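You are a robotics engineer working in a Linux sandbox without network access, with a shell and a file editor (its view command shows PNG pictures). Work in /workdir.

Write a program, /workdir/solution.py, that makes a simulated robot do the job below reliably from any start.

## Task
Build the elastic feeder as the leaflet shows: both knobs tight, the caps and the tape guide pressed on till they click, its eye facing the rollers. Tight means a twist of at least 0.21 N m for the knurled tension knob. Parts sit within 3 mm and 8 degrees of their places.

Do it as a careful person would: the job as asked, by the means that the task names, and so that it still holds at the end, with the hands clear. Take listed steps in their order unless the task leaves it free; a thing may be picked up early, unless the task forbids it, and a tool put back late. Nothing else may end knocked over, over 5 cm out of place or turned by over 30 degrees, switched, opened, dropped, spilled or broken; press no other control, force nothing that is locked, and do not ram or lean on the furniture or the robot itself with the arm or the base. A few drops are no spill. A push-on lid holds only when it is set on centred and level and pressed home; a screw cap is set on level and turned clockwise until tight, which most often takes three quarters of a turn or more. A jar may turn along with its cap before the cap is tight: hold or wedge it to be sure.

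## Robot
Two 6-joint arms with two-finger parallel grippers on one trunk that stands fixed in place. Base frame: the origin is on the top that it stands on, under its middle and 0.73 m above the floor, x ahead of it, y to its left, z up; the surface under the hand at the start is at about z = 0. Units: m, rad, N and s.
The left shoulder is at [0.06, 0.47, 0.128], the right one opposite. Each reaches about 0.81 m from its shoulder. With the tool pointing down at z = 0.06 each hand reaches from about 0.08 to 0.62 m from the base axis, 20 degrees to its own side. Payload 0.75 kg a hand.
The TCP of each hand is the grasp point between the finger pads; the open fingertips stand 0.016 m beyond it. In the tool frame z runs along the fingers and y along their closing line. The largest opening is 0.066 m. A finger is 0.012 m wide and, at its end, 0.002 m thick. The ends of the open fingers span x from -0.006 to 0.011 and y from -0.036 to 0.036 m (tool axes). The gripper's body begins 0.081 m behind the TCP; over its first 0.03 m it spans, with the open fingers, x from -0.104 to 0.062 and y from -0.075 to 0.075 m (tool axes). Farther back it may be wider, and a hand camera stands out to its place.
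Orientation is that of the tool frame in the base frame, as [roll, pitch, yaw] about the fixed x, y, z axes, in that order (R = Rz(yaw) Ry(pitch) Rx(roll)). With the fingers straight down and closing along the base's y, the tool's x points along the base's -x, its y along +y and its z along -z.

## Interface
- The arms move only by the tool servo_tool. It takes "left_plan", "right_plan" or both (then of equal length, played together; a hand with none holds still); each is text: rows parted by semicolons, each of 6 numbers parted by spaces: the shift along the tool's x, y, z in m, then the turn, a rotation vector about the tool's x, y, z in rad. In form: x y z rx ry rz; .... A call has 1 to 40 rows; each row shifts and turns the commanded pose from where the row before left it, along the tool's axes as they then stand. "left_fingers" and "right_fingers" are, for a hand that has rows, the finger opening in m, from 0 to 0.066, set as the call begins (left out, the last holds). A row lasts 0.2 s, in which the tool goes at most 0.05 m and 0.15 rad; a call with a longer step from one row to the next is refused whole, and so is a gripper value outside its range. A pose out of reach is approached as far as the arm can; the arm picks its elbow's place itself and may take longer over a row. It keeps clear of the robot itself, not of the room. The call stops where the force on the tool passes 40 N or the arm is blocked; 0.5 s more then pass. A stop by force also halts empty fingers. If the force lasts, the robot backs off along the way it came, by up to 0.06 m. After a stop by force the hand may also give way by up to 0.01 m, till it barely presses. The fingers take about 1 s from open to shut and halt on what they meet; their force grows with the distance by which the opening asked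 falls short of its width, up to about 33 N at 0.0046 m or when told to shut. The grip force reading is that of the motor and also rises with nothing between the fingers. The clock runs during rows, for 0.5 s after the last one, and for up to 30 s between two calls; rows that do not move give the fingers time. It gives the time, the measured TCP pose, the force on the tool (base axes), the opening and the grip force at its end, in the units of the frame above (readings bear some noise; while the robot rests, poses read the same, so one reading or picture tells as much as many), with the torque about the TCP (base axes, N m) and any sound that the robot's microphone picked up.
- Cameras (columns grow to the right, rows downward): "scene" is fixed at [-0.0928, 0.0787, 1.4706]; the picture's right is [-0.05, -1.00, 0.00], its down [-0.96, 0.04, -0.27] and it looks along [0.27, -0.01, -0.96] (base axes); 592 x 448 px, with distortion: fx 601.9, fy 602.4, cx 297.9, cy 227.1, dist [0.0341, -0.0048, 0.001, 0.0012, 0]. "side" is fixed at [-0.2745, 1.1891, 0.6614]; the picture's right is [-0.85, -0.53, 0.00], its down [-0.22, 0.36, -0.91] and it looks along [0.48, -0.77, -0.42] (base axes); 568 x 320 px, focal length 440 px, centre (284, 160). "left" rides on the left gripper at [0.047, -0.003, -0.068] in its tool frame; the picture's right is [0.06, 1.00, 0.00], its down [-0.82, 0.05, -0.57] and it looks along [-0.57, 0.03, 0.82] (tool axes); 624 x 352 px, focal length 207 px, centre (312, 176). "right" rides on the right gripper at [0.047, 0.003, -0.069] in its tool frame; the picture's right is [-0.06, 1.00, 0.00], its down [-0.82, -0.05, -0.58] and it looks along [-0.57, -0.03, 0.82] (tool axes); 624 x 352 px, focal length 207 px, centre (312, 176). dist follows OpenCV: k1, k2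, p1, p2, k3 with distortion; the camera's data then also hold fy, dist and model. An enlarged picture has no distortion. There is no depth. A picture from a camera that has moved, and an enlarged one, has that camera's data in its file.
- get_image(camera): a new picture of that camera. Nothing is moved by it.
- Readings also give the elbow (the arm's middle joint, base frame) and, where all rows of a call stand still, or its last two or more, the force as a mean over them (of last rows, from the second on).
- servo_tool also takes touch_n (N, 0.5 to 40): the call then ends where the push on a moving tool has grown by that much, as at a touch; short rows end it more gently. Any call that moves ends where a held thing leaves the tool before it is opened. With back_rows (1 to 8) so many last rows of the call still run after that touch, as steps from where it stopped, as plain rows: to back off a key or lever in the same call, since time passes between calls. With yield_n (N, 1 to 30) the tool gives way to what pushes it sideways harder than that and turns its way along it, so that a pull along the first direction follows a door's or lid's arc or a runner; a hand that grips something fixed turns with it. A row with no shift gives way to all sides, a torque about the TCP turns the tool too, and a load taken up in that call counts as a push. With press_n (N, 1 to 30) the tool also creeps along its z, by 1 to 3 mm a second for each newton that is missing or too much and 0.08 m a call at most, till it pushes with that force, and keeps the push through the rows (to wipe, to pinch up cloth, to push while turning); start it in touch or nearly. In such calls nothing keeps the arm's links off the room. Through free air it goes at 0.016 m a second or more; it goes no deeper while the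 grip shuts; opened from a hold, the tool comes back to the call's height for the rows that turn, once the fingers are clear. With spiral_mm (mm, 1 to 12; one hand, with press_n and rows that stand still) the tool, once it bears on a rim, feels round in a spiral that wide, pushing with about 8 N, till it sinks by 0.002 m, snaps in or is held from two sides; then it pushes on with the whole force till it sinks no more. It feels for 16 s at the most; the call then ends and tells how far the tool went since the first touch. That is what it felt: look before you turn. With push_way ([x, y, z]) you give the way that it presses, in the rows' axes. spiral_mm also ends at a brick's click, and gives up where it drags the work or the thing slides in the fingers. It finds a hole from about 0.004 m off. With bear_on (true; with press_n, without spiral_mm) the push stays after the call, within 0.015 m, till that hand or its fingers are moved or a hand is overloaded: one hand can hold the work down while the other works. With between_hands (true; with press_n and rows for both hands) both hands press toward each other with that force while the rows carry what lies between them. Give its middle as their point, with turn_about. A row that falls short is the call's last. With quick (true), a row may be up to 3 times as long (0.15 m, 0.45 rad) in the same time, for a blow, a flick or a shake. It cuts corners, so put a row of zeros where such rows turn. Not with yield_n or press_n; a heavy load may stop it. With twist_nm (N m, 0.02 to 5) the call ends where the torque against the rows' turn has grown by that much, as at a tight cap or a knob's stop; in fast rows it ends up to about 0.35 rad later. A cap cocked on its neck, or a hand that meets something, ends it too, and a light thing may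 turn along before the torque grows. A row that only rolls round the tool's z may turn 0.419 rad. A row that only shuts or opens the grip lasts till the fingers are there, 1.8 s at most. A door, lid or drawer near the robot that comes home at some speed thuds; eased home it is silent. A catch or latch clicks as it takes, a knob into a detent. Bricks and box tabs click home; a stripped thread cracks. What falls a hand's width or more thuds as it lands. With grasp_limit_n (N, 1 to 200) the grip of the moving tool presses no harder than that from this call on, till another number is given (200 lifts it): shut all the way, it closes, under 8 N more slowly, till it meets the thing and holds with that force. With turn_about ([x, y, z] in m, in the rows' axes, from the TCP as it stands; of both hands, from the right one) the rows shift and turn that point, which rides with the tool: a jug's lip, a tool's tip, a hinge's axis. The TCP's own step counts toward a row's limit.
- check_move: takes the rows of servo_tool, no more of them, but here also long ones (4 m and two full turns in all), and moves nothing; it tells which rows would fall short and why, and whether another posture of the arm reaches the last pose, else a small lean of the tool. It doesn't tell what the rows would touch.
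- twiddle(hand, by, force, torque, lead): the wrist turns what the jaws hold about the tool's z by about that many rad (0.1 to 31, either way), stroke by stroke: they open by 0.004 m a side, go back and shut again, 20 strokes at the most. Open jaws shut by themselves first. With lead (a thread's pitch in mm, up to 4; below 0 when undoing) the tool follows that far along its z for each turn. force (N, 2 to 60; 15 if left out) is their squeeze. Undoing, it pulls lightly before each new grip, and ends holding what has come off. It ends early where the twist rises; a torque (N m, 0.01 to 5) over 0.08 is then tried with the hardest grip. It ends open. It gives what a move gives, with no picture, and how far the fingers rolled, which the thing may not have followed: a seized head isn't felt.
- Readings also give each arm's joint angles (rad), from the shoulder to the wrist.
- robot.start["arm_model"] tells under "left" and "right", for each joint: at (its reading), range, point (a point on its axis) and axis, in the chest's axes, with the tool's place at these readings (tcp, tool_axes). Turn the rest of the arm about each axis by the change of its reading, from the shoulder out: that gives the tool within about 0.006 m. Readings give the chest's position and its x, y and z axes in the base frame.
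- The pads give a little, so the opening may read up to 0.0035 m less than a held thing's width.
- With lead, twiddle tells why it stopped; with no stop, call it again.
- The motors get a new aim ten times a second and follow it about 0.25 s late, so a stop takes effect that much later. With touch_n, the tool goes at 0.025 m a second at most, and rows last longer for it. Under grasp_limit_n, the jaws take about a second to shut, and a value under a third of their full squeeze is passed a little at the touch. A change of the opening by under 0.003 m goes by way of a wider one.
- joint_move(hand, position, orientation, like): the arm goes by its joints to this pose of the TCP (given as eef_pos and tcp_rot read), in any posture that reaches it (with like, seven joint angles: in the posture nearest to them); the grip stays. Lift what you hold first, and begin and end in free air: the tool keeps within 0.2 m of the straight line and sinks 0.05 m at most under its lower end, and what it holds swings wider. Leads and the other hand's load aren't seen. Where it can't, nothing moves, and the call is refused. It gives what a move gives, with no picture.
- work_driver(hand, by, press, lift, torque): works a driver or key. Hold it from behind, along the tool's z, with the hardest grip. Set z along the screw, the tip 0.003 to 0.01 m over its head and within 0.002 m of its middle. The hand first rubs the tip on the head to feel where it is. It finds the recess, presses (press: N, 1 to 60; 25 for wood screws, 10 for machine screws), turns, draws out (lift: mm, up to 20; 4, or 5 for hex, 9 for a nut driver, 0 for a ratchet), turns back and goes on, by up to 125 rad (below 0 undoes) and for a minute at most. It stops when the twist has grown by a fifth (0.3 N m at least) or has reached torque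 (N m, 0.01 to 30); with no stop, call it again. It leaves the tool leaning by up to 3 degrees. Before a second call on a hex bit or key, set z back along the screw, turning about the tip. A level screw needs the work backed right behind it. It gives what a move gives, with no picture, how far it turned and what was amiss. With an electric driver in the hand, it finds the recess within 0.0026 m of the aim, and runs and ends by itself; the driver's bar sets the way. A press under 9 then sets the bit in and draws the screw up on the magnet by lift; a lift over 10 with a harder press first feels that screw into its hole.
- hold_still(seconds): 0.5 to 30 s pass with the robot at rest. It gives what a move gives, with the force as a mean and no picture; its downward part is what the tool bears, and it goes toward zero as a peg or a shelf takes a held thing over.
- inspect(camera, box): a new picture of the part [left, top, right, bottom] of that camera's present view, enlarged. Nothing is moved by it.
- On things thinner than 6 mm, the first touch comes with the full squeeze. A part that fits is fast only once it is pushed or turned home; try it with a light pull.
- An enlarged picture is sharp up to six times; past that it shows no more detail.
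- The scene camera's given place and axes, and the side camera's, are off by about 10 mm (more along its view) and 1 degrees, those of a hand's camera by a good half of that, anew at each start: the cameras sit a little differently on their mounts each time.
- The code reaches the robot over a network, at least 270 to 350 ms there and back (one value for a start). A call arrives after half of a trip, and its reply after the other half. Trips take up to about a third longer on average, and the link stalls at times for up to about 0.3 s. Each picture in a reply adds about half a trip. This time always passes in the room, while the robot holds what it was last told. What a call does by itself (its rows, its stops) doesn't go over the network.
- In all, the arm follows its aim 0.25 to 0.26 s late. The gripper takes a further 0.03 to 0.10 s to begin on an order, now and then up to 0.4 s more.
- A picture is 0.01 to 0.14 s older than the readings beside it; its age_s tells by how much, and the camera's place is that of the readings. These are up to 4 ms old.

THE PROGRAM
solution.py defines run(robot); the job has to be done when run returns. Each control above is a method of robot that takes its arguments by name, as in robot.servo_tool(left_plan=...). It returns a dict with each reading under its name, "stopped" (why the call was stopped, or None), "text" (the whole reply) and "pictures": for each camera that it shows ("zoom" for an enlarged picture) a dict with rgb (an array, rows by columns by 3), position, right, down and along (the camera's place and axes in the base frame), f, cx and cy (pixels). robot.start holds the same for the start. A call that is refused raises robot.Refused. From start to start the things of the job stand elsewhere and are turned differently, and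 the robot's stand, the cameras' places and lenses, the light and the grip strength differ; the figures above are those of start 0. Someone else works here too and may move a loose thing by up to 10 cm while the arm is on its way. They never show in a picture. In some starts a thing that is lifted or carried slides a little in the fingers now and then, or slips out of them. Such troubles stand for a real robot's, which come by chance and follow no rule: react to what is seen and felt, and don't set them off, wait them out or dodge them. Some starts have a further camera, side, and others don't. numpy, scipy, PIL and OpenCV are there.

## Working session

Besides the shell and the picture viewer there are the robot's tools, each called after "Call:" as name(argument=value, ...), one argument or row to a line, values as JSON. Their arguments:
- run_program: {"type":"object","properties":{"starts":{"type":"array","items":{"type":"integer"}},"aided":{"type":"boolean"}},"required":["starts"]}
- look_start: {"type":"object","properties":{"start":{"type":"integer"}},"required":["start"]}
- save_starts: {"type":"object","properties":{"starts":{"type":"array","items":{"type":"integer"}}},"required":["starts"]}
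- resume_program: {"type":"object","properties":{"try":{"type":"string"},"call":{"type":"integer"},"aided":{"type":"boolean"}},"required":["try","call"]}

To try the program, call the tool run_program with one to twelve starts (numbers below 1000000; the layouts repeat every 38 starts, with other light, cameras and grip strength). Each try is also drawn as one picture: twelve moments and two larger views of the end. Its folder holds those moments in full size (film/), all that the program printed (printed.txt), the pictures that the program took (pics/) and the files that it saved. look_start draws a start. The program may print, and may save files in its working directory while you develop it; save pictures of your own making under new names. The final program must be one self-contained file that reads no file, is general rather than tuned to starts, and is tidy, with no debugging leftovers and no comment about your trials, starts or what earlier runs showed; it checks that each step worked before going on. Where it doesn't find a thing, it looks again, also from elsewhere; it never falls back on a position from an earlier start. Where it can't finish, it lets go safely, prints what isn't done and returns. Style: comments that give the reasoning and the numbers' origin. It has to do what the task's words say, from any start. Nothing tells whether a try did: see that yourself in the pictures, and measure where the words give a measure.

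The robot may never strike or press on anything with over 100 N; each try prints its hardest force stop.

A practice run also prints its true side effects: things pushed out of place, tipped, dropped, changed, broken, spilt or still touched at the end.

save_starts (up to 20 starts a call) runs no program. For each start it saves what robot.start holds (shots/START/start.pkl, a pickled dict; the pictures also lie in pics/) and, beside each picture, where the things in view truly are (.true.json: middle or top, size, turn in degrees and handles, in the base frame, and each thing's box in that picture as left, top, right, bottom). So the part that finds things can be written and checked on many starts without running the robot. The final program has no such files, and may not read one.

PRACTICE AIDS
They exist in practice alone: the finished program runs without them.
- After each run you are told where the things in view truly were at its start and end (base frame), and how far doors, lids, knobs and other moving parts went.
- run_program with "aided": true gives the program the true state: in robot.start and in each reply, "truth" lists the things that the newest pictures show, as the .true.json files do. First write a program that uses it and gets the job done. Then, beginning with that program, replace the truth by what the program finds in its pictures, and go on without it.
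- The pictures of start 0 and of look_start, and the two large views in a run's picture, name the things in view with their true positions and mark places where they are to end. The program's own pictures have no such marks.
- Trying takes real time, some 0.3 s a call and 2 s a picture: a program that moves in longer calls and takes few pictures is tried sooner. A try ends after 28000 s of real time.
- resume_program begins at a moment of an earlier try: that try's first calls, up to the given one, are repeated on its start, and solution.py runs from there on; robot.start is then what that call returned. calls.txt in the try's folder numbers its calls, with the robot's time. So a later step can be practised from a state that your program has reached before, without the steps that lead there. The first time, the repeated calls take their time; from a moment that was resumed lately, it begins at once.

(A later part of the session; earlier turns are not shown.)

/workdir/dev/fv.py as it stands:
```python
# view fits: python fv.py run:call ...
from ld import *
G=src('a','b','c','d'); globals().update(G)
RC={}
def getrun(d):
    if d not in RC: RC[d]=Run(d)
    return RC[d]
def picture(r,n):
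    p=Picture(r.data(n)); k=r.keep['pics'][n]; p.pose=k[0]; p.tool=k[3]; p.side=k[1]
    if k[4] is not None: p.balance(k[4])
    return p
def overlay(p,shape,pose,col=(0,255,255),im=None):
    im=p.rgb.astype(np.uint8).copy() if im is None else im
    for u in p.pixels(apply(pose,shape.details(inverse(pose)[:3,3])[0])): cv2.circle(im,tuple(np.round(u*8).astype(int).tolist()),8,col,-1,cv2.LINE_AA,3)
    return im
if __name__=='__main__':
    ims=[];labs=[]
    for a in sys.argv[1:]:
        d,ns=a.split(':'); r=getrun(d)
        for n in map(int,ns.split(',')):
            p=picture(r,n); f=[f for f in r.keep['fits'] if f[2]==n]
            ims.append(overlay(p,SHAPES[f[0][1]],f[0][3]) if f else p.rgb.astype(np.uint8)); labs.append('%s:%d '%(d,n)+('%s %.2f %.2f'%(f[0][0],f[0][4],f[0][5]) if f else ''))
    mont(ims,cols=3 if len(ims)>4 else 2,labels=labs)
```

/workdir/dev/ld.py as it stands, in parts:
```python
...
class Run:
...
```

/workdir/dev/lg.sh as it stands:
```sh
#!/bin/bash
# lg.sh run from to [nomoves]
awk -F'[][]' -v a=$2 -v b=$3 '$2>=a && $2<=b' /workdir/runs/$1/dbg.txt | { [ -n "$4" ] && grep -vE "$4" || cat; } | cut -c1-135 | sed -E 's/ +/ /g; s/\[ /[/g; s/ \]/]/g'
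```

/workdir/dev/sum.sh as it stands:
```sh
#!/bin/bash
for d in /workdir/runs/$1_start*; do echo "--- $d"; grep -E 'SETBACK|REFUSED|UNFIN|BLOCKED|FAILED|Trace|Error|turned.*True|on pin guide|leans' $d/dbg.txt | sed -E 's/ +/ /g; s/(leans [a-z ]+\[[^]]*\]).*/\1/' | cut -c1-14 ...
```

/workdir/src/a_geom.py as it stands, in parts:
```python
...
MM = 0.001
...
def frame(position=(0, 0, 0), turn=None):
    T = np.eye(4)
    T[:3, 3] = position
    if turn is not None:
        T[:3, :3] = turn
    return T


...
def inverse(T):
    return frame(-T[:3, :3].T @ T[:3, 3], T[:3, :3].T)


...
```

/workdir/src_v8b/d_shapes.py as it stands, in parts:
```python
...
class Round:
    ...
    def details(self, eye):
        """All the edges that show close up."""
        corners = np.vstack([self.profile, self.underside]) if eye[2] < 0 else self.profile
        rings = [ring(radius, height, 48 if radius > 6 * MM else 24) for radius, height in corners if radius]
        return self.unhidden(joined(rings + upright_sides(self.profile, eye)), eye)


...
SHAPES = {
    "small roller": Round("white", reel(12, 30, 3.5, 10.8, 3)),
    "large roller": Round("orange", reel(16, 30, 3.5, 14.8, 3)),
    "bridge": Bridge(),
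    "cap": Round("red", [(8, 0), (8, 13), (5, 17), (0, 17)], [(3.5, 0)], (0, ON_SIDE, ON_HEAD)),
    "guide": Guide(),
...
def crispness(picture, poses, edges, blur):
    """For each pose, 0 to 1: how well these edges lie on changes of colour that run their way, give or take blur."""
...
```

Call:
run_program(
  starts=[22,60],
)

```text
start 22: the program ran to its end; ended at 1687 s after 885 calls; force stops 0; side effects: none; picture: runs/031_start22/film.png
truly, at the start (base frame, m): feeder base middle [0.275, -0.01, 0.052], turned -90.0 degrees; brake pad middle [0.157, -0.011, 0.004], turned -153.0 degrees; spool plate middle [0.094, 0.068, 0.005], turned -155.0 degrees; black elastic spool middle [0.187, 0.363, 0.026], turned 129.0 degrees; spool collar middle [0.298, 0.444, 0.006], turned 137.0 degrees; brake pad middle [0.387, -0.093, 0.004], turned 113.0 degrees; spool plate middle [0.254, 0.257, 0.005], turned -22.0 degrees; white elastic spool middle [0.488, 0.328, 0.026], turned -130.0 degrees; spool collar middle [0.444, 0.254, 0.006], turned -100.0 degrees; small roller middle [0.392, -0.411, 0.015], turned -180.0 degrees; large roller middle [0.425, -0.29, 0.015], turned -118.0 degrees; small roller middle [0.381, -0.041, 0.015], turned 102.0 degrees; roller bridge middle [0.523, -0.256, 0.005], turned -119.0 degrees; knurled tension knob middle [0.314, -0.256, 0.008], turned -143.0 degrees; knurled tension knob middle [0.277, -0.375, 0.008], turned 75.0 degrees; pin cap middle [0.278, -0.201, 0.009], turned 5.0 degrees
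truly, at the end (base frame, m): feeder base middle [0.275, -0.01, 0.052], turned -90.0 degrees; brake pad middle [0.287, 0.087, 0.017], turned -133.0 degrees; spool plate middle [0.288, 0.008, 0.025], turned 67.0 degrees; black elastic spool middle [0.287, 0.088, 0.056], turned 109.0 degrees; spool collar middle [0.287, 0.088, 0.088], turned 64.0 degrees; brake pad middle [0.287, 0.008, 0.017], turned 136.0 degrees; spool plate middle [0.288, 0.088, 0.025], turned -30.0 degrees; white elastic spool middle [0.287, 0.008, 0.056], turned 179.0 degrees; spool collar middle [0.287, 0.008, 0.088], turned -180.0 degrees; small roller middle [0.317, -0.074, 0.028], turned -159.0 degrees; large roller middle [0.275, -0.074, 0.028], turned -107.0 degrees; small roller middle [0.233, -0.074, 0.028], turned 132.0 degrees; roller bridge middle [0.275, -0.074, 0.048], turned -90.0 degrees; knurled tension knob middle [0.287, 0.088, 0.101], turned -134.0 degrees; knurled tension knob middle [0.287, 0.008, 0.101], turned 91.0 degrees; pin cap middle [0.233, -0.074, 0.061], turned 26.0 degrees
The feeder is built.

start 60: the program ran to its end; ended at 1791 s after 962 calls; force stops 0; side effects: none; picture: runs/031_start60/film.png
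truly, at the start (base frame, m): feeder base middle [0.275, -0.01, 0.052], turned -90.0 degrees; brake pad middle [0.157, -0.011, 0.004], turned -153.0 degrees; spool plate middle [0.094, 0.068, 0.005], turned -155.0 degrees; black elastic spool middle [0.187, 0.363, 0.026], turned 129.0 degrees; spool collar middle [0.298, 0.444, 0.006], turned 137.0 degrees; brake pad middle [0.387, -0.093, 0.004], turned 113.0 degrees; spool plate middle [0.254, 0.257, 0.005], turned -22.0 degrees; white elastic spool middle [0.488, 0.328, 0.026], turned -130.0 degrees; spool collar middle [0.444, 0.254, 0.006], turned -100.0 degrees; small roller middle [0.392, -0.411, 0.015], turned -180.0 degrees; large roller middle [0.426, -0.29, 0.015], turned -118.0 degrees; small roller middle [0.381, -0.041, 0.015], turned 102.0 degrees; roller bridge middle [0.523, -0.256, 0.005], turned -119.0 degrees; knurled tension knob middle [0.314, -0.256, 0.008], turned -143.0 degrees; knurled tension knob middle [0.278, -0.375, 0.008], turned 75.0 degrees; pin cap middle [0.278, -0.201, 0.009], turned 5.0 degrees
truly, at the end (base frame, m): feeder base middle [0.275, -0.01, 0.052], turned -90.0 degrees; brake pad middle [0.288, 0.088, 0.017], turned -133.0 degrees; spool plate middle [0.287, 0.008, 0.025], turned 176.0 degrees; black elastic spool middle [0.287, 0.089, 0.056], turned 110.0 degrees; spool collar middle [0.287, 0.088, 0.088], turned 78.0 degrees; brake pad middle [0.287, 0.009, 0.017], turned 144.0 degrees; spool plate middle [0.288, 0.088, 0.025], turned -31.0 degrees; white elastic spool middle [0.287, 0.008, 0.056], turned -180.0 degrees; spool collar middle [0.287, 0.008, 0.088], turned -180.0 degrees; small roller middle [0.317, -0.073, 0.028], turned -159.0 degrees; large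 roller middle [0.275, -0.074, 0.028], turned -107.0 degrees; small roller middle [0.233, -0.073, 0.028], turned 132.0 degrees; roller bridge middle [0.234, -0.073, 0.048], turned 90.0 degrees; knurled tension knob middle [0.287, 0.008, 0.101], turned -144.0 degrees; knurled tension knob middle [0.287, 0.088, 0.101], turned 122.0 degrees; pin cap middle [0.233, -0.074, 0.061], turned 26.0 degrees
The feeder is built.
```

```bash
cd /workdir/dev; ./sum.sh 031; a=$(grep -m1 "== the bridge" ../runs/031_start60/dbg.txt | sed -E 's/\[([0-9]+).*/\1/'); b=$(grep -m1 "DONE the bridge" ../runs/031_start60/dbg.txt | sed -E 's/\[([0-9]+).*/\1/'); ./lg.sh 031_start60 $a $b '  \. '
```

```text
--- /workdir/runs/031_start22
[190] leans bridge [0.93]
[274] SETBACK things lie otherwise than planned
[303] on pin guide [-0. -0. 0.3] yaw -3.0 0.62
[339] entered pad -0.5 BLOCKED
[745] turned 38.94 True [0.15 0.13 0.22 0.17 0.31 0.32 0.23 0.37 0.4 ]
[874] turned 38.46 True [0.27 0.28 0.36 0.4 0.37]
snaps: 3
--- /workdir/runs/031_start60
[165] leans bridge [0.38]
[192] leans bridge [0.57]
[288] SETBACK things lie otherwise than planned
[325] on pin guide [-0.1 0. 0.1] yaw 0.0 0.58
[687] leans knob [0.58, 0.37, 0.33]
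[803] turned 38.31 True [0.24 0.28 0.29 0.39 0.39]
[951] turned 38.30 True [0.31 0.34 0.42]
snaps: 3
[156] DONE the small roller on the back pin
[156] == the bridge on the middle pin right cost 10.7 via [0.17 0.08] [0.533 -0.248] tilt 0.38 lean 0.0
[161] measure bridge [0.4 -0.4] yaw 62 z 0.4 0.92
[165] leans bridge [0.38] []
[165] measure bridge [4.8 -27.6] yaw 59 z 0.5 0.38
[168] measure bridge [-2.1 -0.4] yaw 60 z 0.1 0.53
[171] measure bridge [0.1 -0.2] yaw 61 z 0.0 0.52
[174] load bridge [-33.4 2. 31.9] moved [-0.3 0.4 0.5] [0.4 0.2 -0.5] 0.5
[180] load bridge [-33.1 1.8 32.1] moved [0.3 -0.3 -0.3] [-0.6 -0.1 -0.4] 0.52
[187] == the bridge on the middle pin right cost 0.6 direct [0.17 0.082] tilt 0.00 lean 0.0
[192] leans bridge [0.57] []
[192] measure bridge [1.6 1.1] yaw -3 z 0.0 0.57
[195] measure bridge [-0.1 -0.8] yaw -3 z 1.2 0.49
[198] load bridge [1.9 0.1 15.5] moved [0.8 -0.3 0.1] [-0.3 0. -0.2] 0.48
[201] load bridge [2. 0.1 15.] moved [0.1 -0.1 0.5] [-0.3 0. -0.5] 0.55
[202] base right surprise 1.4 [281. -6.2 -89.] [-0.5 0.3 0.1 0.1 0. 0.]
[202] offset [0.94 -0.01] miss 1.27 over entry 18.8 [-0.4 -0.2 -0.4]
[205] load bridge [2. -0.1 15.] moved [0.2 -0. 0.] [-0.2 0. -0.1] 0.56
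[206] base right surprise 0.6 [281. -6.1 -89.1] [-0.1 0.1 0.1 0.1 0. -0.]
[206] offset [0.36 0.28] miss 0.48 over entry 5.3 [-0.5 -0.3 -0.]
[207] entered bridge -5.2 
[208] load bridge [2.4 -0. 15.3] moved [-0.1 -0.4 -0.3] [-3.7 0. 0.] 0.61
[209] base right surprise 0.4 [281. -6.1 -89.1] [0. 0.2 0.3 0. 0. 0.]
[209] offset [-0.56 -0.5] miss 0.78 over entry -6.2 [-3.8 0.1 -0.1]
[211] pressed bridge height 0.9 []
[214] base right surprise 0.5 [281. -6.1 -89.1] [0.2 0.2 -0.1 0. -0. -0.]
[215] on pin bridge [-0.7 -0.2 2.1] yaw 0.2 0.58
[216] DONE the bridge on the middle pin
[216] == the cap on the front pin right cost 2.0 direct [0.286 -0.198] tilt 0.00 lean 0.0
```

View /workdir/runs/031_start60/film.png

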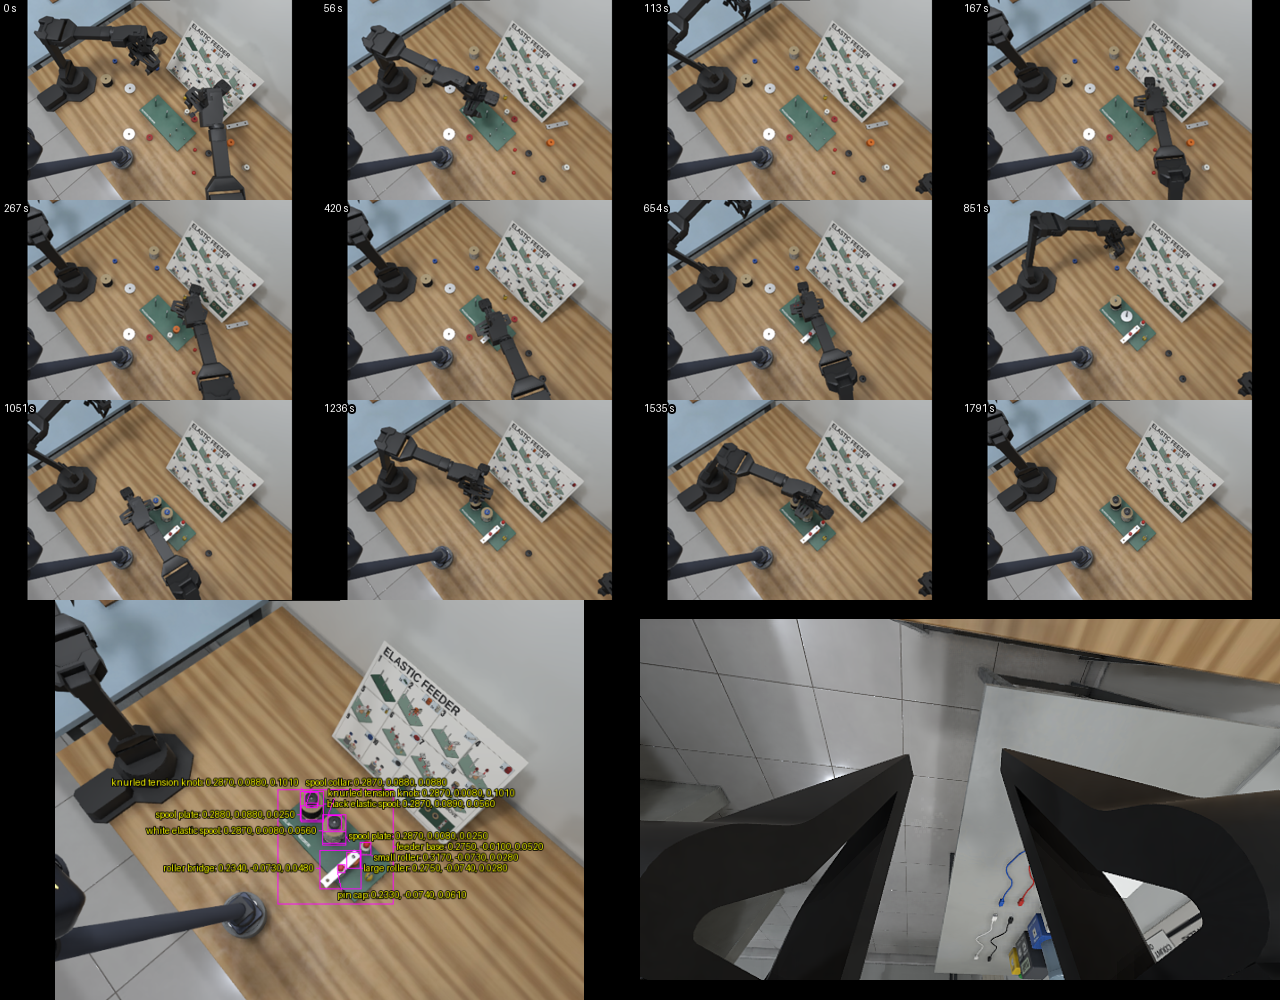

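```bash
cd /workdir/dev; ./lg.sh 031_start60 156 192 | grep -v "base right"; python fv.py 031_start60:161,164,165,168,174,191,192,205,215
```

```text
[156] . r 4 [326. -68. 90.] err [-1.1 -0.4 -1.6] F [-1. -0. -2.] w 31.3 t [0. -0. -1. -3.] 
[156] DONE the small roller on the back pin
[156] == the bridge on the middle pin right cost 10.7 via [0.17 0.08] [0.533 -0.248] tilt 0.38 lean 0.0
[157] . r 55 [512. -256. 116.] err [-60.7 18. 1.1] F [-5. -0. -2.] w 37.6 t [0. -0. -1. -3.] 
[158] . r 55 [571. -275. 116.] err [-2.1 -1. 1.1] F [-1. -1. -2.] w 37.6 t [0. -0. -1. -3.] 
[159] . r 0 [570. -271. 84.] err [0.7 -1.5 -1.7] F [1. 0. 1.] w 37.6 t [0. -0. -1. -3.] 
[161] measure bridge [0.4 -0.4] yaw 62 z 0.4 0.92
[162] . r 0 [573. -276. 53.] err [-0.7 -0.2 3.1] F [6. 1. -1.] w 37.6 t [-0. 1. -0. 1.] 
[163] . r 0 [571. -271. 33.] err [-0.3 -0.6 -0.5] F [1. -0. 2.] w 37.6 t [-0. 1. -0. 1.] 
[165] leans bridge [0.38] []
[165] measure bridge [4.8 -27.6] yaw 59 z 0.5 0.38
[166] . r 0 [578. -304. 50.] err [1.8 1.7 1.2] F [6. 1. -0.] w 37.6 t [-0. 1. 0. 2.] 
[167] . r 0 [574. -300. 34.] err [-0. 0.7 0.7] F [2. 0. 1.] w 37.6 t [-0. 1. 0. 2.] 
[168] measure bridge [-2.1 -0.4] yaw 60 z 0.1 0.53
[169] . r 0 [575. -304. 48.] err [-0.5 0.8 -0.2] F [-1. -0. -1.] w 37.6 t [-1. 1. -0. 5.] 
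[170] . r 0 [573. -299. 34.] err [-0.3 0.4 0.4] F [1. 1. 1.] w 37.6 t [-1. 1. -0. 5.] 
[171] measure bridge [0.1 -0.2] yaw 61 z 0.0 0.52
[172] . r 0 [573. -299. 19.] err [-0.2 0.1 -0.9] F [2. -1. 1.] w 37.6 t [-1. 1. -1. 5.] 
[173] . r 5 [573. -300. 19.] err [-0.6 -0.2 -1.6] F [-0. -1. 5.] w 21.2 t [-1. 1. -1. 5.] 
[174] load bridge [-33.4 2. 31.9] moved [-0.3 0.4 0.5] [0.4 0.2 -0.5] 0.5
[175] . r 35 [130. -139. 215.] err [-2.4 -1.4 0.5] F [0. 0. -3.] w 21.2 t [-1. 1. -1. 5.] 
[176] . r 0 [127. -137. 202.] err [-0.2 -1.1 1.7] F [0. 0. 0.] w 21.2 t [-1. 1. -1. 5.] 
[178] . r 23 [172. 33. 103.] err [-1.9 -2.9 0.3] F [0. -0. -2.] w 21.2 t [-1. 1. -2. 5.] 
[179] . r 0 [168. 37. 89.] err [-0.7 -0.6 -1.1] F [-0. 0. 0.] w 21.2 t [-1. 1. -2. 5.] 
[180] load bridge [-33.1 1.8 32.1] moved [0.3 -0.3 -0.3] [-0.6 -0.1 -0.4] 0.52
[181] . r 0 [173. 36. 43.] err [-1.6 -0.5 -0.] F [-0. 0. 1.] w 21.2 t [-1. 1. -1. 5.] 
[182] . r 0 [168. 37. 30.] err [-0.6 -0.7 -1.] F [-1. 0. 1.] w 21.2 t [-1. 1. -1. 5.] 
[183] . r 4 [168. 39. 24.] err [-0.8 1.5 5.] F [0. -2. 7.] w 21.2 t [-1. 1. -0. 5.] 
[184] . r 6 [168. 39. 24.] err [-0.8 1.8 5.] F [1. 0. 11.] w 21.2 t [-1. 1. -0. 5.] 
[185] . r 2 [168. 39. 24.] err [-0.9 1.6 -0.1] F [-0. 2. 9.] w 21.2 t [-1. 1. -0. 5.] 
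[186] . r 5 [168. 38. 22.] err [-0.9 0.1 -1.2] F [0. 1. 1.] w 37.9 t [-1. 1. -0. 5.] 
[187] . r 2 [168. 38. 50.] err [-0.9 0.3 -0.9] F [0. 0. -1.] w 37.9 t [-1. 1. -0. 5.] 
[187] == the bridge on the middle pin right cost 0.6 direct [0.17 0.082] tilt 0.00 lean 0.0
[188] . r 13 [176. 82. 109.] err [-0.7 -0.5 7.1] F [1. 6. 0.] w 37.9 t [-1. 1. -0. 5.] 
[189] . r 0 [169. 83. 83.] err [-1.2 -0.4 0.] F [0. 2. 1.] w 37.9 t [-1. 1. -0. 5.] 
[192] leans bridge [0.57] []
[192] measure bridge [1.6 1.1] yaw -3 z 0.0 0.57
```

```bash
cd /workdir; cat src/d_shapes.py
```

```text
# ---------------------------------------------------------------- the parts' shapes

def ring(radius, height, count=48, at=(0, 0)):
    """Points round a level circle, with its directions and its outward sides."""
    angle = np.arange(count) * 2 * np.pi / count
    outward = np.stack([np.cos(angle), np.sin(angle), 0 * angle], 1)
    return outward * np.reshape(radius, (-1, 1)) + np.outer(height, UP) + [*at, 0], np.cross(UP, outward), outward


def line(start, end, outward, count):
    start, end = np.asarray(start, float), np.asarray(end, float)
    points = start + (end - start) * (np.arange(count)[:, None] + 0.5) / count
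    return points, np.tile(unit(end - start), (count, 1)), np.tile(outward, (count, 1))


def joined(edges):
    return [np.vstack(column) for column in zip(*edges)]


def upright_sides(profile, eye):
    """The two lines along which the eye sees past each longer upright stretch of a turned part's side."""
    edges = []
    for (radius, low), (_, high) in zip(profile, profile[1:]):
        for sign in (-1, 1) if high - low > 5 * MM and np.hypot(*eye[:2]) > 1.1 * radius else ():
            side = about_z(heading(eye) + sign * np.arccos(radius / np.hypot(*eye[:2])))[:, 0]
            edges.append(line(side * radius + UP * low, side * radius + UP * high, side, int((high - low) / (3 * MM))))
    return edges


# How far the axis of a part that has fallen leans from upright.
ON_SIDE, ON_HEAD = np.pi / 2, np.pi


def attitude(shape, lean):
    """The frame of a part that rests with this lean, in the frame on the table under its middle; its top leans toward x."""
    turn = about_y(lean)
    return frame(UP * (shape.radius if lean == ON_SIDE else shape.height / 2) - turn @ UP * shape.height / 2, turn)


def hull(shape):
    return np.vstack([shape.foot, shape.foot + UP * shape.top])


class Round:
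    """A turned part. Its frame is at the middle of its foot, z along its axis.

    profile: its corners (radius, height) in mm, from the foot up the side and in across the top to the bore or axis.
    underside: those that only show from below. leans: the ways in which it can rest that can be told apart.
    """
    yaws = [0.0]

    def __init__(self, colour, profile, underside=(), leans=(0, ON_SIDE)):
        self.colour, self.profile, self.leans = colour, np.array(profile) * MM, leans
        self.underside = np.array(underside or [(profile[-1][0], 0)]) * MM
        self.radius, self.height = self.profile.max(0)
        self.top, self.hole, self.rim = self.height, self.profile[-1, 0], self.profile[np.argmax(self.profile[:, 1]), 0]
        self.face = joined([ring(self.hole + (self.rim - self.hole) * share, self.height, 12) for share in (0.35, 0.75)])[0]
        self.bores, self.foot = np.array([[0, 0, self.height]]), ring(self.radius, 0, 24)[0]
        # The cross-section in cells of 0.1 mm, a little shrunk, tells which edges the part itself hides.
        section = np.zeros((800, 800), np.uint8)
        cv2.fillPoly(section, [np.round(np.vstack([self.profile, [self.hole, 0]]) / (0.1 * MM)).astype(np.int32)], 1)
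        self.solid = cv2.erode(section, np.ones((3, 3), np.uint8)) > 0

    def covers(self, x, y, margin):
        return np.hypot(x, y) < self.radius + margin

    def unhidden(self, edges, eye):
        points = edges[0]
        rays = points[:, None] + unit(eye - points)[:, None] * np.geomspace(0.3 * MM, 0.06, 24)[:, None]
        cells = np.clip(np.array([rays[..., 2], np.hypot(rays[..., 0], rays[..., 1])]) / (0.1 * MM), 0, 799).round().astype(int)
        return [column[~(self.solid[tuple(cells)] & (rays[..., 2] > 0)).any(1)] for column in edges]

    def silhouette(self, eye):
        return joined([ring(*limb(self.profile, ring(1, 0)[2] @ eye, eye[2]))] + upright_sides(self.profile, eye))

    def outline(self, eye):
        """The edges that show from afar: the silhouette, the near rim of the top, and the bore."""
        rim = ring(self.rim, self.height)
        edges = [self.silhouette(eye), [column[rim[2] @ eye > self.radius] for column in rim]]
        return joined(edges + ([ring(*self.profile[-1], 20)] if self.hole else []))

    def details(self, eye):
        """All the edges that show close up."""
        corners = np.vstack([self.profile, self.underside]) if eye[2] < 0 else self.profile
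        rings = [ring(radius, height, 48 if radius > 6 * MM else 24) for radius, height in corners if radius]
        return self.unhidden(joined(rings + upright_sides(self.profile, eye)), eye)


class Guide(Round):
    """The tape guide: a round body and, along its y, an eye of wire."""

    def __init__(self):
        super().__init__("yellow", [(9, 0), (9, 15.5), (9, 21.5), (7, 24.2), (0, 24.2)], [(3.5, 0)])
        self.top = 44.5 * MM
        # The wire hides the middle of the top, so the colour is taken at the shoulder.
        self.face = ring(7.5 * MM, 22 * MM, 16)[0]

    @staticmethod
    def wire(eye):
        edges = []
        # The eye's four straight stretches in mm: its top, its bottom and its two sides.
        for ends in (((0, -7, 42.6), (0, 7, 42.6)), ((0, -7, 25.2), (0, 7, 25.2)),
                     ((0, 11, 29), (0, 11, 39)), ((0, -11, 29), (0, -11, 39))):
            points, along, _ = line(*np.array(ends) * MM, UP, 10)
            side = unit(np.cross(along, points - eye))
            edges += [(points + side * sign * 1.2 * MM, along, side * sign) for sign in (-1, 1)]
        return joined(edges)


class Bridge:
    """The bar over the rollers; its holes lie along its y. Its sides mirror the table, so only its top is used."""
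    colour, yaws, leans = "metal", np.arange(0, 180, 6) * DEG, (0,)
    half, height, top, hole, radius = np.array([11, 56]) * MM, 9 * MM, 9 * MM, 3.5 * MM, 11 * MM
    bores = np.array([(0, y, 9) for y in (-42, 0, 42)]) * MM
    face = np.array([(x, y, 9) for x in (-7, 7) for y in np.linspace(-52, 52, 12)]) * MM
    foot = np.array([(x, y, 0) for x in (-11, 0, 11) for y in np.linspace(-56, 56, 15)]) * MM

    def covers(self, x, y, margin):
        return (abs(x) < self.half[0] + margin) & (abs(y) < self.half[1] + margin)

    def silhouette(self, eye):
        x, y, z = *(self.half - 0.4 * MM), self.height - 0.2 * MM
        return joined([line((sign * x, 0.003 - y, z), (sign * x, y - 0.003, z), (sign, 0, 0), 28) for sign in (-1, 1)]
                      + [line((0.003 - x, sign * y, z), (x - 0.003, sign * y, z), (0, sign, 0), 10) for sign in (-1, 1)])

    def outline(self, eye):
        return joined([self.silhouette(eye)] + [ring(self.hole, self.height - 0.6 * MM, 20, bore[:2]) for bore in self.bores])

    details = outline


def washer(radius, height, hole, bevel=0.6):
    return [(radius - bevel, 0), (radius, bevel), (radius, height - bevel), (radius - bevel, height),
            (hole + bevel, height), (hole, height - bevel)]


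def reel(radius, height, hole, waist, flange, bevel=0.6):
    """A washer with a narrower waist between two flanges."""
    corners = washer(radius, height, hole, bevel)
    groove = [(radius, flange), (waist, flange + 0.8), (waist, height - flange - 0.8), (radius, height - flange)]
    return corners[:2] + groove + corners[2:]


# Sizes as measured in enlarged pictures from the hands.
SHAPES = {
    "small roller": Round("white", reel(12, 30, 3.5, 10.8, 3)),
    "large roller": Round("orange", reel(16, 30, 3.5, 14.8, 3)),
    "bridge": Bridge(),
    "cap": Round("red", [(8, 0), (8, 13), (5, 17), (0, 17)], [(3.5, 0)], (0, ON_SIDE, ON_HEAD)),
    "guide": Guide(),
    "pad": Round("red", washer(16, 8, 4.5)),
    "plate": Round("metal", washer(29, 9, 4.5)),
    "spool": Round("card", reel(28, 51.2, 4.5, 26.5, 1.5, 0.2)),
    "collar": Round("blue", washer(13, 12, 4.5)),
    "knob": Round("black", [(14.9, 3.7), (14.55, 15), (4.4, 15)], [(9, 3.7), (9, 0), (4.4, 0)], (0, ON_SIDE, ON_HEAD)),
}
ORIENTED = ("bridge", "guide")  # all other parts are the same however they are turned


# ---------------------------------------------------------------- a shape in a picture

def seen_at(picture, poses, points):
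    """Pixels of the same points for many poses of their thing in the camera."""
    return picture.pixels(points @ poses[:, :3, :3].transpose(0, 2, 1) + poses[:, None, :3, 3])


def edge_match(picture, poses, edges, coarse):
    """For each pose, 0 to 1: how well these edges lie on changes of colour, give or take coarse."""
    points, _, outward = edges
    pixel = poses[0, 2, 3] / picture.focal[0]
    gap = max(0.6 * coarse, 1.1 * pixel)
    image = picture.smoothed(gap / pixel / 2)
    inner, outer = (seen_at(picture, poses, points + outward * sign * gap) for sign in (-1, 1))
    change = np.linalg.norm(picture.sample(outer, image) - picture.sample(inner, image), axis=-1)
    return (change / (change + 1.5) * picture.shows(inner, 1) * picture.shows(outer, 1)).mean(1)


def best_pose(picture, shape, guess, shifts, coarse):
    """Of the guess (thing in camera) with these shifts, the pose where outline and colours fit best, and its score."""
    poses = np.tile(guess, (len(shifts), 1, 1))
    poses[:, :3, 3] += shifts @ guess[:3, :3].T
    eye, colour = inverse(guess)[:3, 3], picture.likeness(shape.colour)
    points, _, outward = shape.silhouette(eye)
    score = edge_match(picture, poses, shape.outline(eye), coarse)
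    face = seen_at(picture, poses, shape.face)
    score += picture.sample(face, colour).mean(1)
    # The colour should end at the silhouette. Card is so like the wood that for it the bore counts more.
    beside = picture.sample(seen_at(picture, poses, points + outward * 3.5 * MM), colour).mean(1)
    score -= beside * (0.3 if shape.colour == "card" else 1)
    if shape.hole and shape.colour != "black":
        # A bore looks unlike the top round it.
        top, bore = (picture.sample(at, picture.tint).mean(1) for at in (face, seen_at(picture, poses, shape.bores)))
        score -= (0.8 if shape.colour == "card" else 0.4) * np.clip(1 - np.linalg.norm(top - bore, axis=1) / 0.35, 0, 1)
    return poses[np.argmax(score)], score.max() / 2


def steps_of(*spans):
    """All steps small(six) made of these six spans' values."""
    return np.stack(np.meshgrid(*spans, indexing="ij"), -1).reshape(-1, 6).astype(float)


def span(reach, step):
    return np.arange(-round(reach / step), round(reach / step) + 1) * step


def grid(reach, step, heights=(0,)):
    return steps_of(span(reach, step), span(reach, step), heights, 0, 0, 0)[:, :3]


def stepped(pose, steps):
    """The pose after each of many steps small(six)."""
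    poses = np.tile(np.eye(4), (len(steps), 1, 1))
    poses[:, :3, 3], poses[:, :3, :3] = steps[:, :3], Rotation.from_rotvec(steps[:, 3:]).as_matrix()
    return pose @ poses


def crispness(picture, poses, edges, blur):
    """For each pose, 0 to 1: how well these edges lie on changes of colour that run their way, give or take blur."""
    middle = poses[len(poses) // 2]
    changes = picture.changes(max(1.0, blur * picture.focal[0] / middle[2, 3]))
    x, y = edge_normals(picture, middle, *edges)[1].T
    at = seen_at(picture, poses, edges[0])
    xx, xy, yy = np.moveaxis(picture.sample(at, changes), -1, 0)
    across = np.maximum(xx * x * x + 2 * xy * x * y + yy * y * y, 0)
    change = np.maximum(np.sqrt(across) - 1.5 * np.sqrt(np.maximum(xx + yy - across, 0)), 0)
    return (change / (change + 0.4)).sum(1) / np.maximum(picture.shows(at).sum(1), 0.7 * len(x))


def fit_shape(picture, shape, expected, steps, spread, pivot=np.eye(4)):
    """The pose (thing in camera) near the expected one whose edges fit best, and its crispness.

    Poses are steps small(six) about pivot, a frame on the thing. The best few of the given steps are each refined
    by drawing others round them, again and again like the best of the last draw. A step beyond its likely spread
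    costs a little score: one picture tells depth and lean poorly, so these stay unless the edges insist.
    """
    def poses(six):
        return stepped(expected @ pivot, six) @ inverse(pivot)

    def merit(six, edges, blur):
        return crispness(picture, poses(six), edges, blur) - 0.015 * np.log1p((six / spread) ** 2).sum(1)

    random, fits, spread = np.random.default_rng(0), [], np.maximum(spread, 1e-6)
    scores = merit(steps, shape.details(inverse(expected)[:3, 3]), 0.6 * MM)
    while len(fits) < 3 and scores.max() > 0:
        first = steps[np.argmax(scores)]
        scores[np.linalg.norm((poses(steps) - poses(first[None]))[:, :2, 3], axis=1) < 1.6 * MM] = 0
        edges = shape.details(inverse(poses(first[None])[0])[:3, 3])
        best = first + random.normal(size=(25, 6)) * np.minimum(spread, [0.7 * MM] * 3 + [0.02] * 3)
        for blur in np.array([0.5, 0.5, 0.3, 0.3, 0.3, 0.15, 0.15, 0.15, 0.15]) * MM:
            draws = best.mean(0) + random.normal(size=(150, 25)) @ (best - best.mean(0)) / 4.5
            best = draws[np.argsort(-merit(draws, edges, blur))[:25]]
        step = best.mean(0)[None]
        fits.append((merit(step, edges, blur)[0], poses(step)[0], crispness(picture, poses(step), edges, blur)[0]))
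    return max(fits, key=lambda fit: fit[0], default=(0, expected, 0.0))[1:]


def fit_resting(picture, shape, place, lean, slack):
    """The crispness and the frame on the table (in the camera) of a part that rests with this lean near place."""
    turns = lean == ON_SIDE or isinstance(shape, Bridge)
    steps = steps_of(span(slack, MM), span(slack, MM), 0, 0, 0, span(6 * DEG * turns, 6 * DEG if lean else 1 * DEG))
    pivot = inverse(attitude(shape, lean))
    pose, score = fit_shape(picture, shape, inverse(picture.pose) @ place @ inverse(pivot), steps,
                            [0.02, 0.02, 0.8 * MM, 0.002, 0.002, 0.2 * turns], pivot)
    return score, pose @ pivot


def turn_to_eye(picture, pose, span):
    """The guide's pose (in the camera), turned about its axis by at most span so that its y lies along the eye."""
    poses = np.array([pose @ frame(turn=about_z(yaw)) for yaw in np.arange(-span, span, 1.5 * DEG)])
    return poses[np.argmax([edge_match(picture, T[None], Guide.wire(inverse(T)[:3, 3]), 0.8 * MM)[0] for T in poses])]


def winding_shade(picture, pose):
    """How bright a spool's winding is (about -1.4 black, -0.25 white), or None where its flange hides it."""
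    eye, shape = inverse(pose)[:3, 3], SHAPES["spool"]
    if np.hypot(*eye[:2]) < shape.radius + 0.1 * eye[2]:
        return None
    points = np.array([about_z(heading(eye) + a)[:, 0] * 26 * MM + UP * z for a in (-0.2, 0, 0.2) for z in (0.014, 0.02, 0.026)])
    at = seen_at(picture, pose[None], points)
    return float(np.median(picture.sample(at, picture.tint)[..., 2])) if picture.shows(at).all() else None
```

View /tmp/a.png

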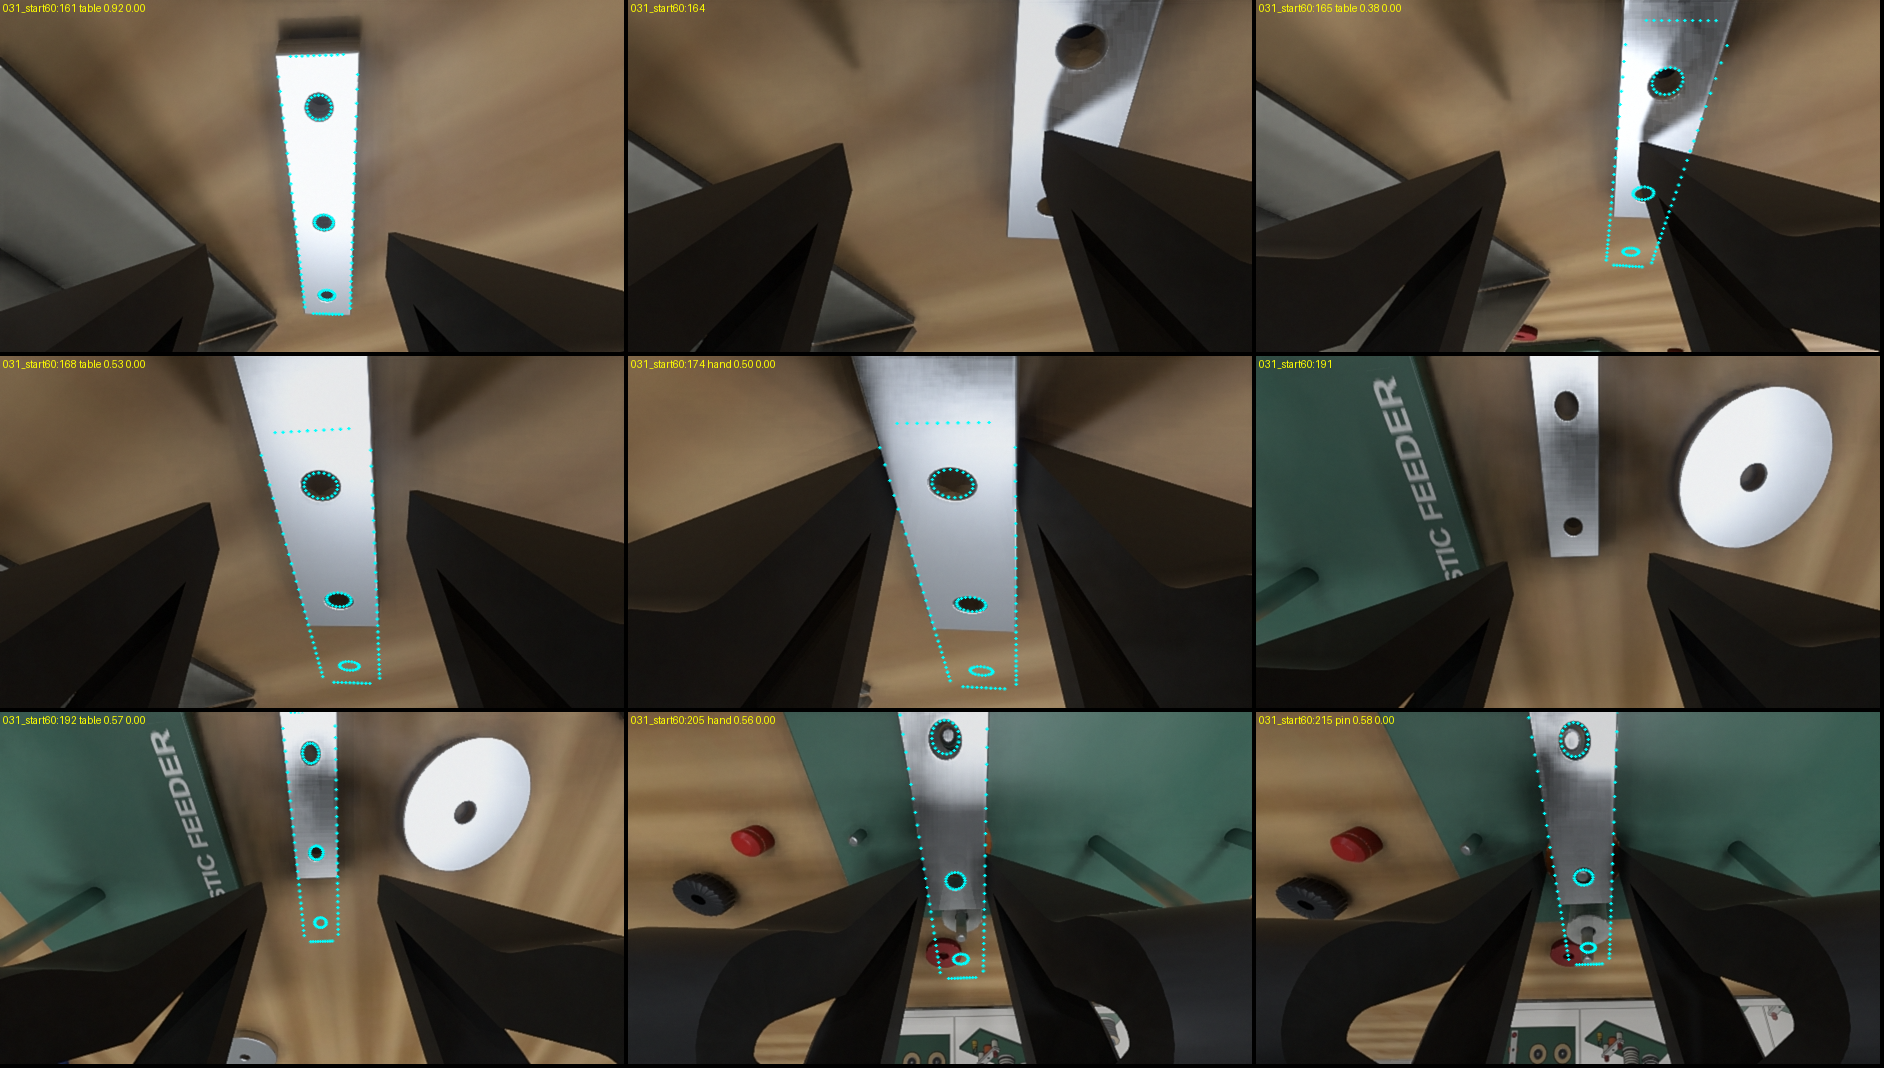

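```bash
cd /workdir/dev; cat > h4.py <<'E'
from fv import *
B=SHAPES['bridge']
runs=sorted(d for p in('024','027','028','030','031') for d in glob.glob('/workdir/runs/%s_start*'%p))
out=[]
for d in runs[int(sys.argv[1])::2]:
    r=Run(d); row=[]
    for tag,kind,n,pose,score,_,ref in r.keep['fits']:
        if kind!='bridge': continue
        p=picture(r,n); eye=inverse(pose)[:3,3]
        al=[crispness(p,(pose@frame((0,s*.042,0)))[None],B.details(eye),0.3*MM)[0] for s in (0,-1,1)]
        row.append('%s%.2f(%.2f|%.2f)'%(tag[0],score,al[0],max(al[1:])))
    print(os.path.basename(d),' '.join(row))
E
python h4.py 0 > /tmp/o0 & python h4.py 1 > /tmp/o1; wait; cat /tmp/o0 /tmp/o1 | sort | sed -E 's/0\./\./g; s/_start/ /'
```

```text
024 11 t.92(.92|.53) t.90(.90|.69) t.89(.89|.70) h.84(.84|.67) h.85(.85|.71) h.82(.82|.71) h.83(.83|.73) p.72(.72|.59)
024 15 t.91(.91|.73) t.89(.89|.71) h.90(.90|.68) h.81(.81|.61) t.92(.92|.71) t.88(.88|.67) h.84(.84|.63) h.81(.81|.56) h.86(.86|.63) h.86(.86|.64) h.85(.85|.63) h.85(.85|.61) h.86(.86|.63) h.81(.81|.63) p.83(.83|.68)
024 18 t.93(.93|.79) t.92(.92|.73) h.92(.92|.69) h.82(.82|.60) h.80(.80|.58) h.81(.81|.61) h.85(.85|.69) p.79(.79|.64)
024 6 t.92(.92|.70) t.90(.90|.69) h.88(.88|.66) h.86(.86|.65) h.87(.87|.65) h.87(.87|.66) h.87(.87|.66) p.85(.85|.65)
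024 9 t.92(.92|.76) t.91(.91|.73) h.90(.90|.72) h.81(.81|.63) h.84(.84|.65) h.82(.82|.65) h.85(.85|.66) h.82(.82|.64) h.83(.83|.66) h.84(.84|.70) p.84(.84|.68)
027 10 t.94(.94|.74) t.92(.92|.72) t.92(.92|.72) h.91(.91|.71) h.82(.82|.61) t.90(.90|.73) t.89(.89|.73) t.89(.89|.72) h.88(.88|.72) h.83(.83|.70) h.77(.77|.68) h.78(.78|.69) h.80(.80|.72) p.77(.77|.66)
027 12 t.92(.92|.74) t.91(.91|.73) h.90(.90|.75) h.83(.83|.67) h.82(.82|.67) h.87(.87|.70) h.86(.86|.69) h.84(.84|.70) p.82(.82|.66)
027 13 t.94(.94|.75) t.92(.92|.73) h.90(.90|.73) h.83(.83|.67) h.85(.85|.68) h.82(.82|.65) p.84(.84|.69)
027 14 t.92(.92|.76) t.90(.90|.74) h.87(.87|.70) h.81(.81|.67) h.86(.86|.71) h.85(.85|.69) p.81(.81|.68)
027 16 t.90(.90|.56) t.86(.86|.70) t.88(.88|.72) t.88(.88|.73) t.86(.86|.72) t.93(.93|.82) t.84(.84|.79) h.86(.86|.82) h.80(.80|.67) h.85(.85|.75) h.78(.78|.64) h.79(.79|.66) h.78(.78|.64) h.79(.79|.66) h.84(.84|.72) p.78(.78|.70)
027 19 t.91(.91|.69) t.90(.90|.60) t.87(.87|.62) h.88(.88|.61) h.80(.80|.57) h.78(.78|.55) h.82(.82|.57) h.80(.80|.54) h.83(.83|.57) p.83(.83|.57)
028 20 t.94(.94|.75) t.83(.83|.70) h.84(.84|.71) h.81(.81|.60) h.82(.82|.61) h.83(.83|.62) h.84(.84|.64) h.84(.84|.63) p.85(.85|.68)
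028 21 t.89(.89|.74) t.82(.82|.73) t.86(.86|.72) h.88(.88|.70) h.83(.83|.63) h.83(.83|.64) h.85(.85|.66) h.83(.83|.65) h.83(.83|.65) h.87(.87|.70) p.77(.77|.62)
028 22 
028 23 t.92(.92|.70) t.90(.90|.70) h.88(.88|.66) h.81(.81|.61) h.83(.83|.65) h.85(.85|.67) h.83(.83|.67) p.84(.84|.70)
028 24 t.91(.91|.74) t.90(.90|.72) h.89(.89|.70) h.79(.79|.61) h.80(.80|.59) h.79(.79|.58) h.78(.78|.58) p.78(.78|.63)
028 25 t.93(.93|.81) t.91(.91|.71) h.88(.88|.67) h.83(.83|.66) h.84(.84|.66) h.85(.85|.67) p.81(.81|.65)
028 26 t.92(.92|.74) t.90(.90|.73) h.88(.88|.71) h.78(.78|.65) h.83(.83|.71) h.81(.81|.68) h.83(.83|.68) p.81(.81|.67)
028 27 t.92(.92|.74) t.89(.89|.70) h.87(.87|.68) h.80(.80|.61) h.79(.79|.62) h.82(.82|.68) p.77(.77|.62)
030 119 t.92(.92|.73) t.90(.90|.73) h.88(.88|.69) h.81(.81|.68) h.81(.81|.67) h.84(.84|.67) h.82(.82|.68) p.80(.80|.67)
030 121 t.91(.91|.73) t.89(.89|.72) t.90(.90|.72) h.88(.88|.70) h.79(.79|.61) h.83(.83|.65) h.82(.82|.63) h.83(.83|.65) h.79(.79|.65) p.74(.74|.58)
030 122 t.92(.92|.73) t.91(.91|.70) h.89(.89|.66) h.85(.85|.63) h.86(.86|.66) h.89(.89|.68) p.80(.80|.64)
030 131 t.93(.93|.73) t.86(.86|.63) t.87(.87|.68) h.83(.83|.61) h.84(.84|.63) h.86(.86|.65) h.86(.86|.65) h.86(.86|.65) h.87(.87|.66) h.86(.86|.66) h.87(.87|.66) h.87(.87|.66) p.81(.81|.65)
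030 21 t.90(.90|.74) t.87(.87|.73) t.87(.87|.73) h.89(.89|.70) h.83(.83|.63) h.83(.83|.66) h.87(.87|.69) p.83(.83|.67)
030 22 
030 24 t.91(.91|.74) t.90(.90|.72) t.90(.90|.72) h.89(.89|.70) h.80(.80|.60) h.82(.82|.61) h.78(.78|.59) p.74(.74|.58)
030 25 t.93(.93|.81) t.91(.91|.71) t.90(.90|.71) h.88(.88|.68) h.84(.84|.65) h.86(.86|.68) h.85(.85|.67) h.86(.86|.69) h.86(.86|.68) h.86(.86|.69) p.81(.81|.65)
031 22 t.95(.95|.59) t.88(.88|.53) t.88(.88|.52) h.84(.84|.58) h.75(.75|.48) t.93(.93|.74) t.88(.88|.73) h.83(.83|.68) h.79(.79|.61) h.83(.83|.64) h.84(.84|.65) h.84(.84|.65) p.83(.83|.66)
031 60 t.92(.92|.76) t.38(.38|.57) t.53(.53|.91) t.52(.52|.90) h.50(.52|.88) h.52(.55|.82) t.57(.57|.83) t.49(.49|.71) h.48(.48|.67) h.55(.55|.62) h.56(.56|.65) h.61(.61|.73) p.58(.58|.71)
```

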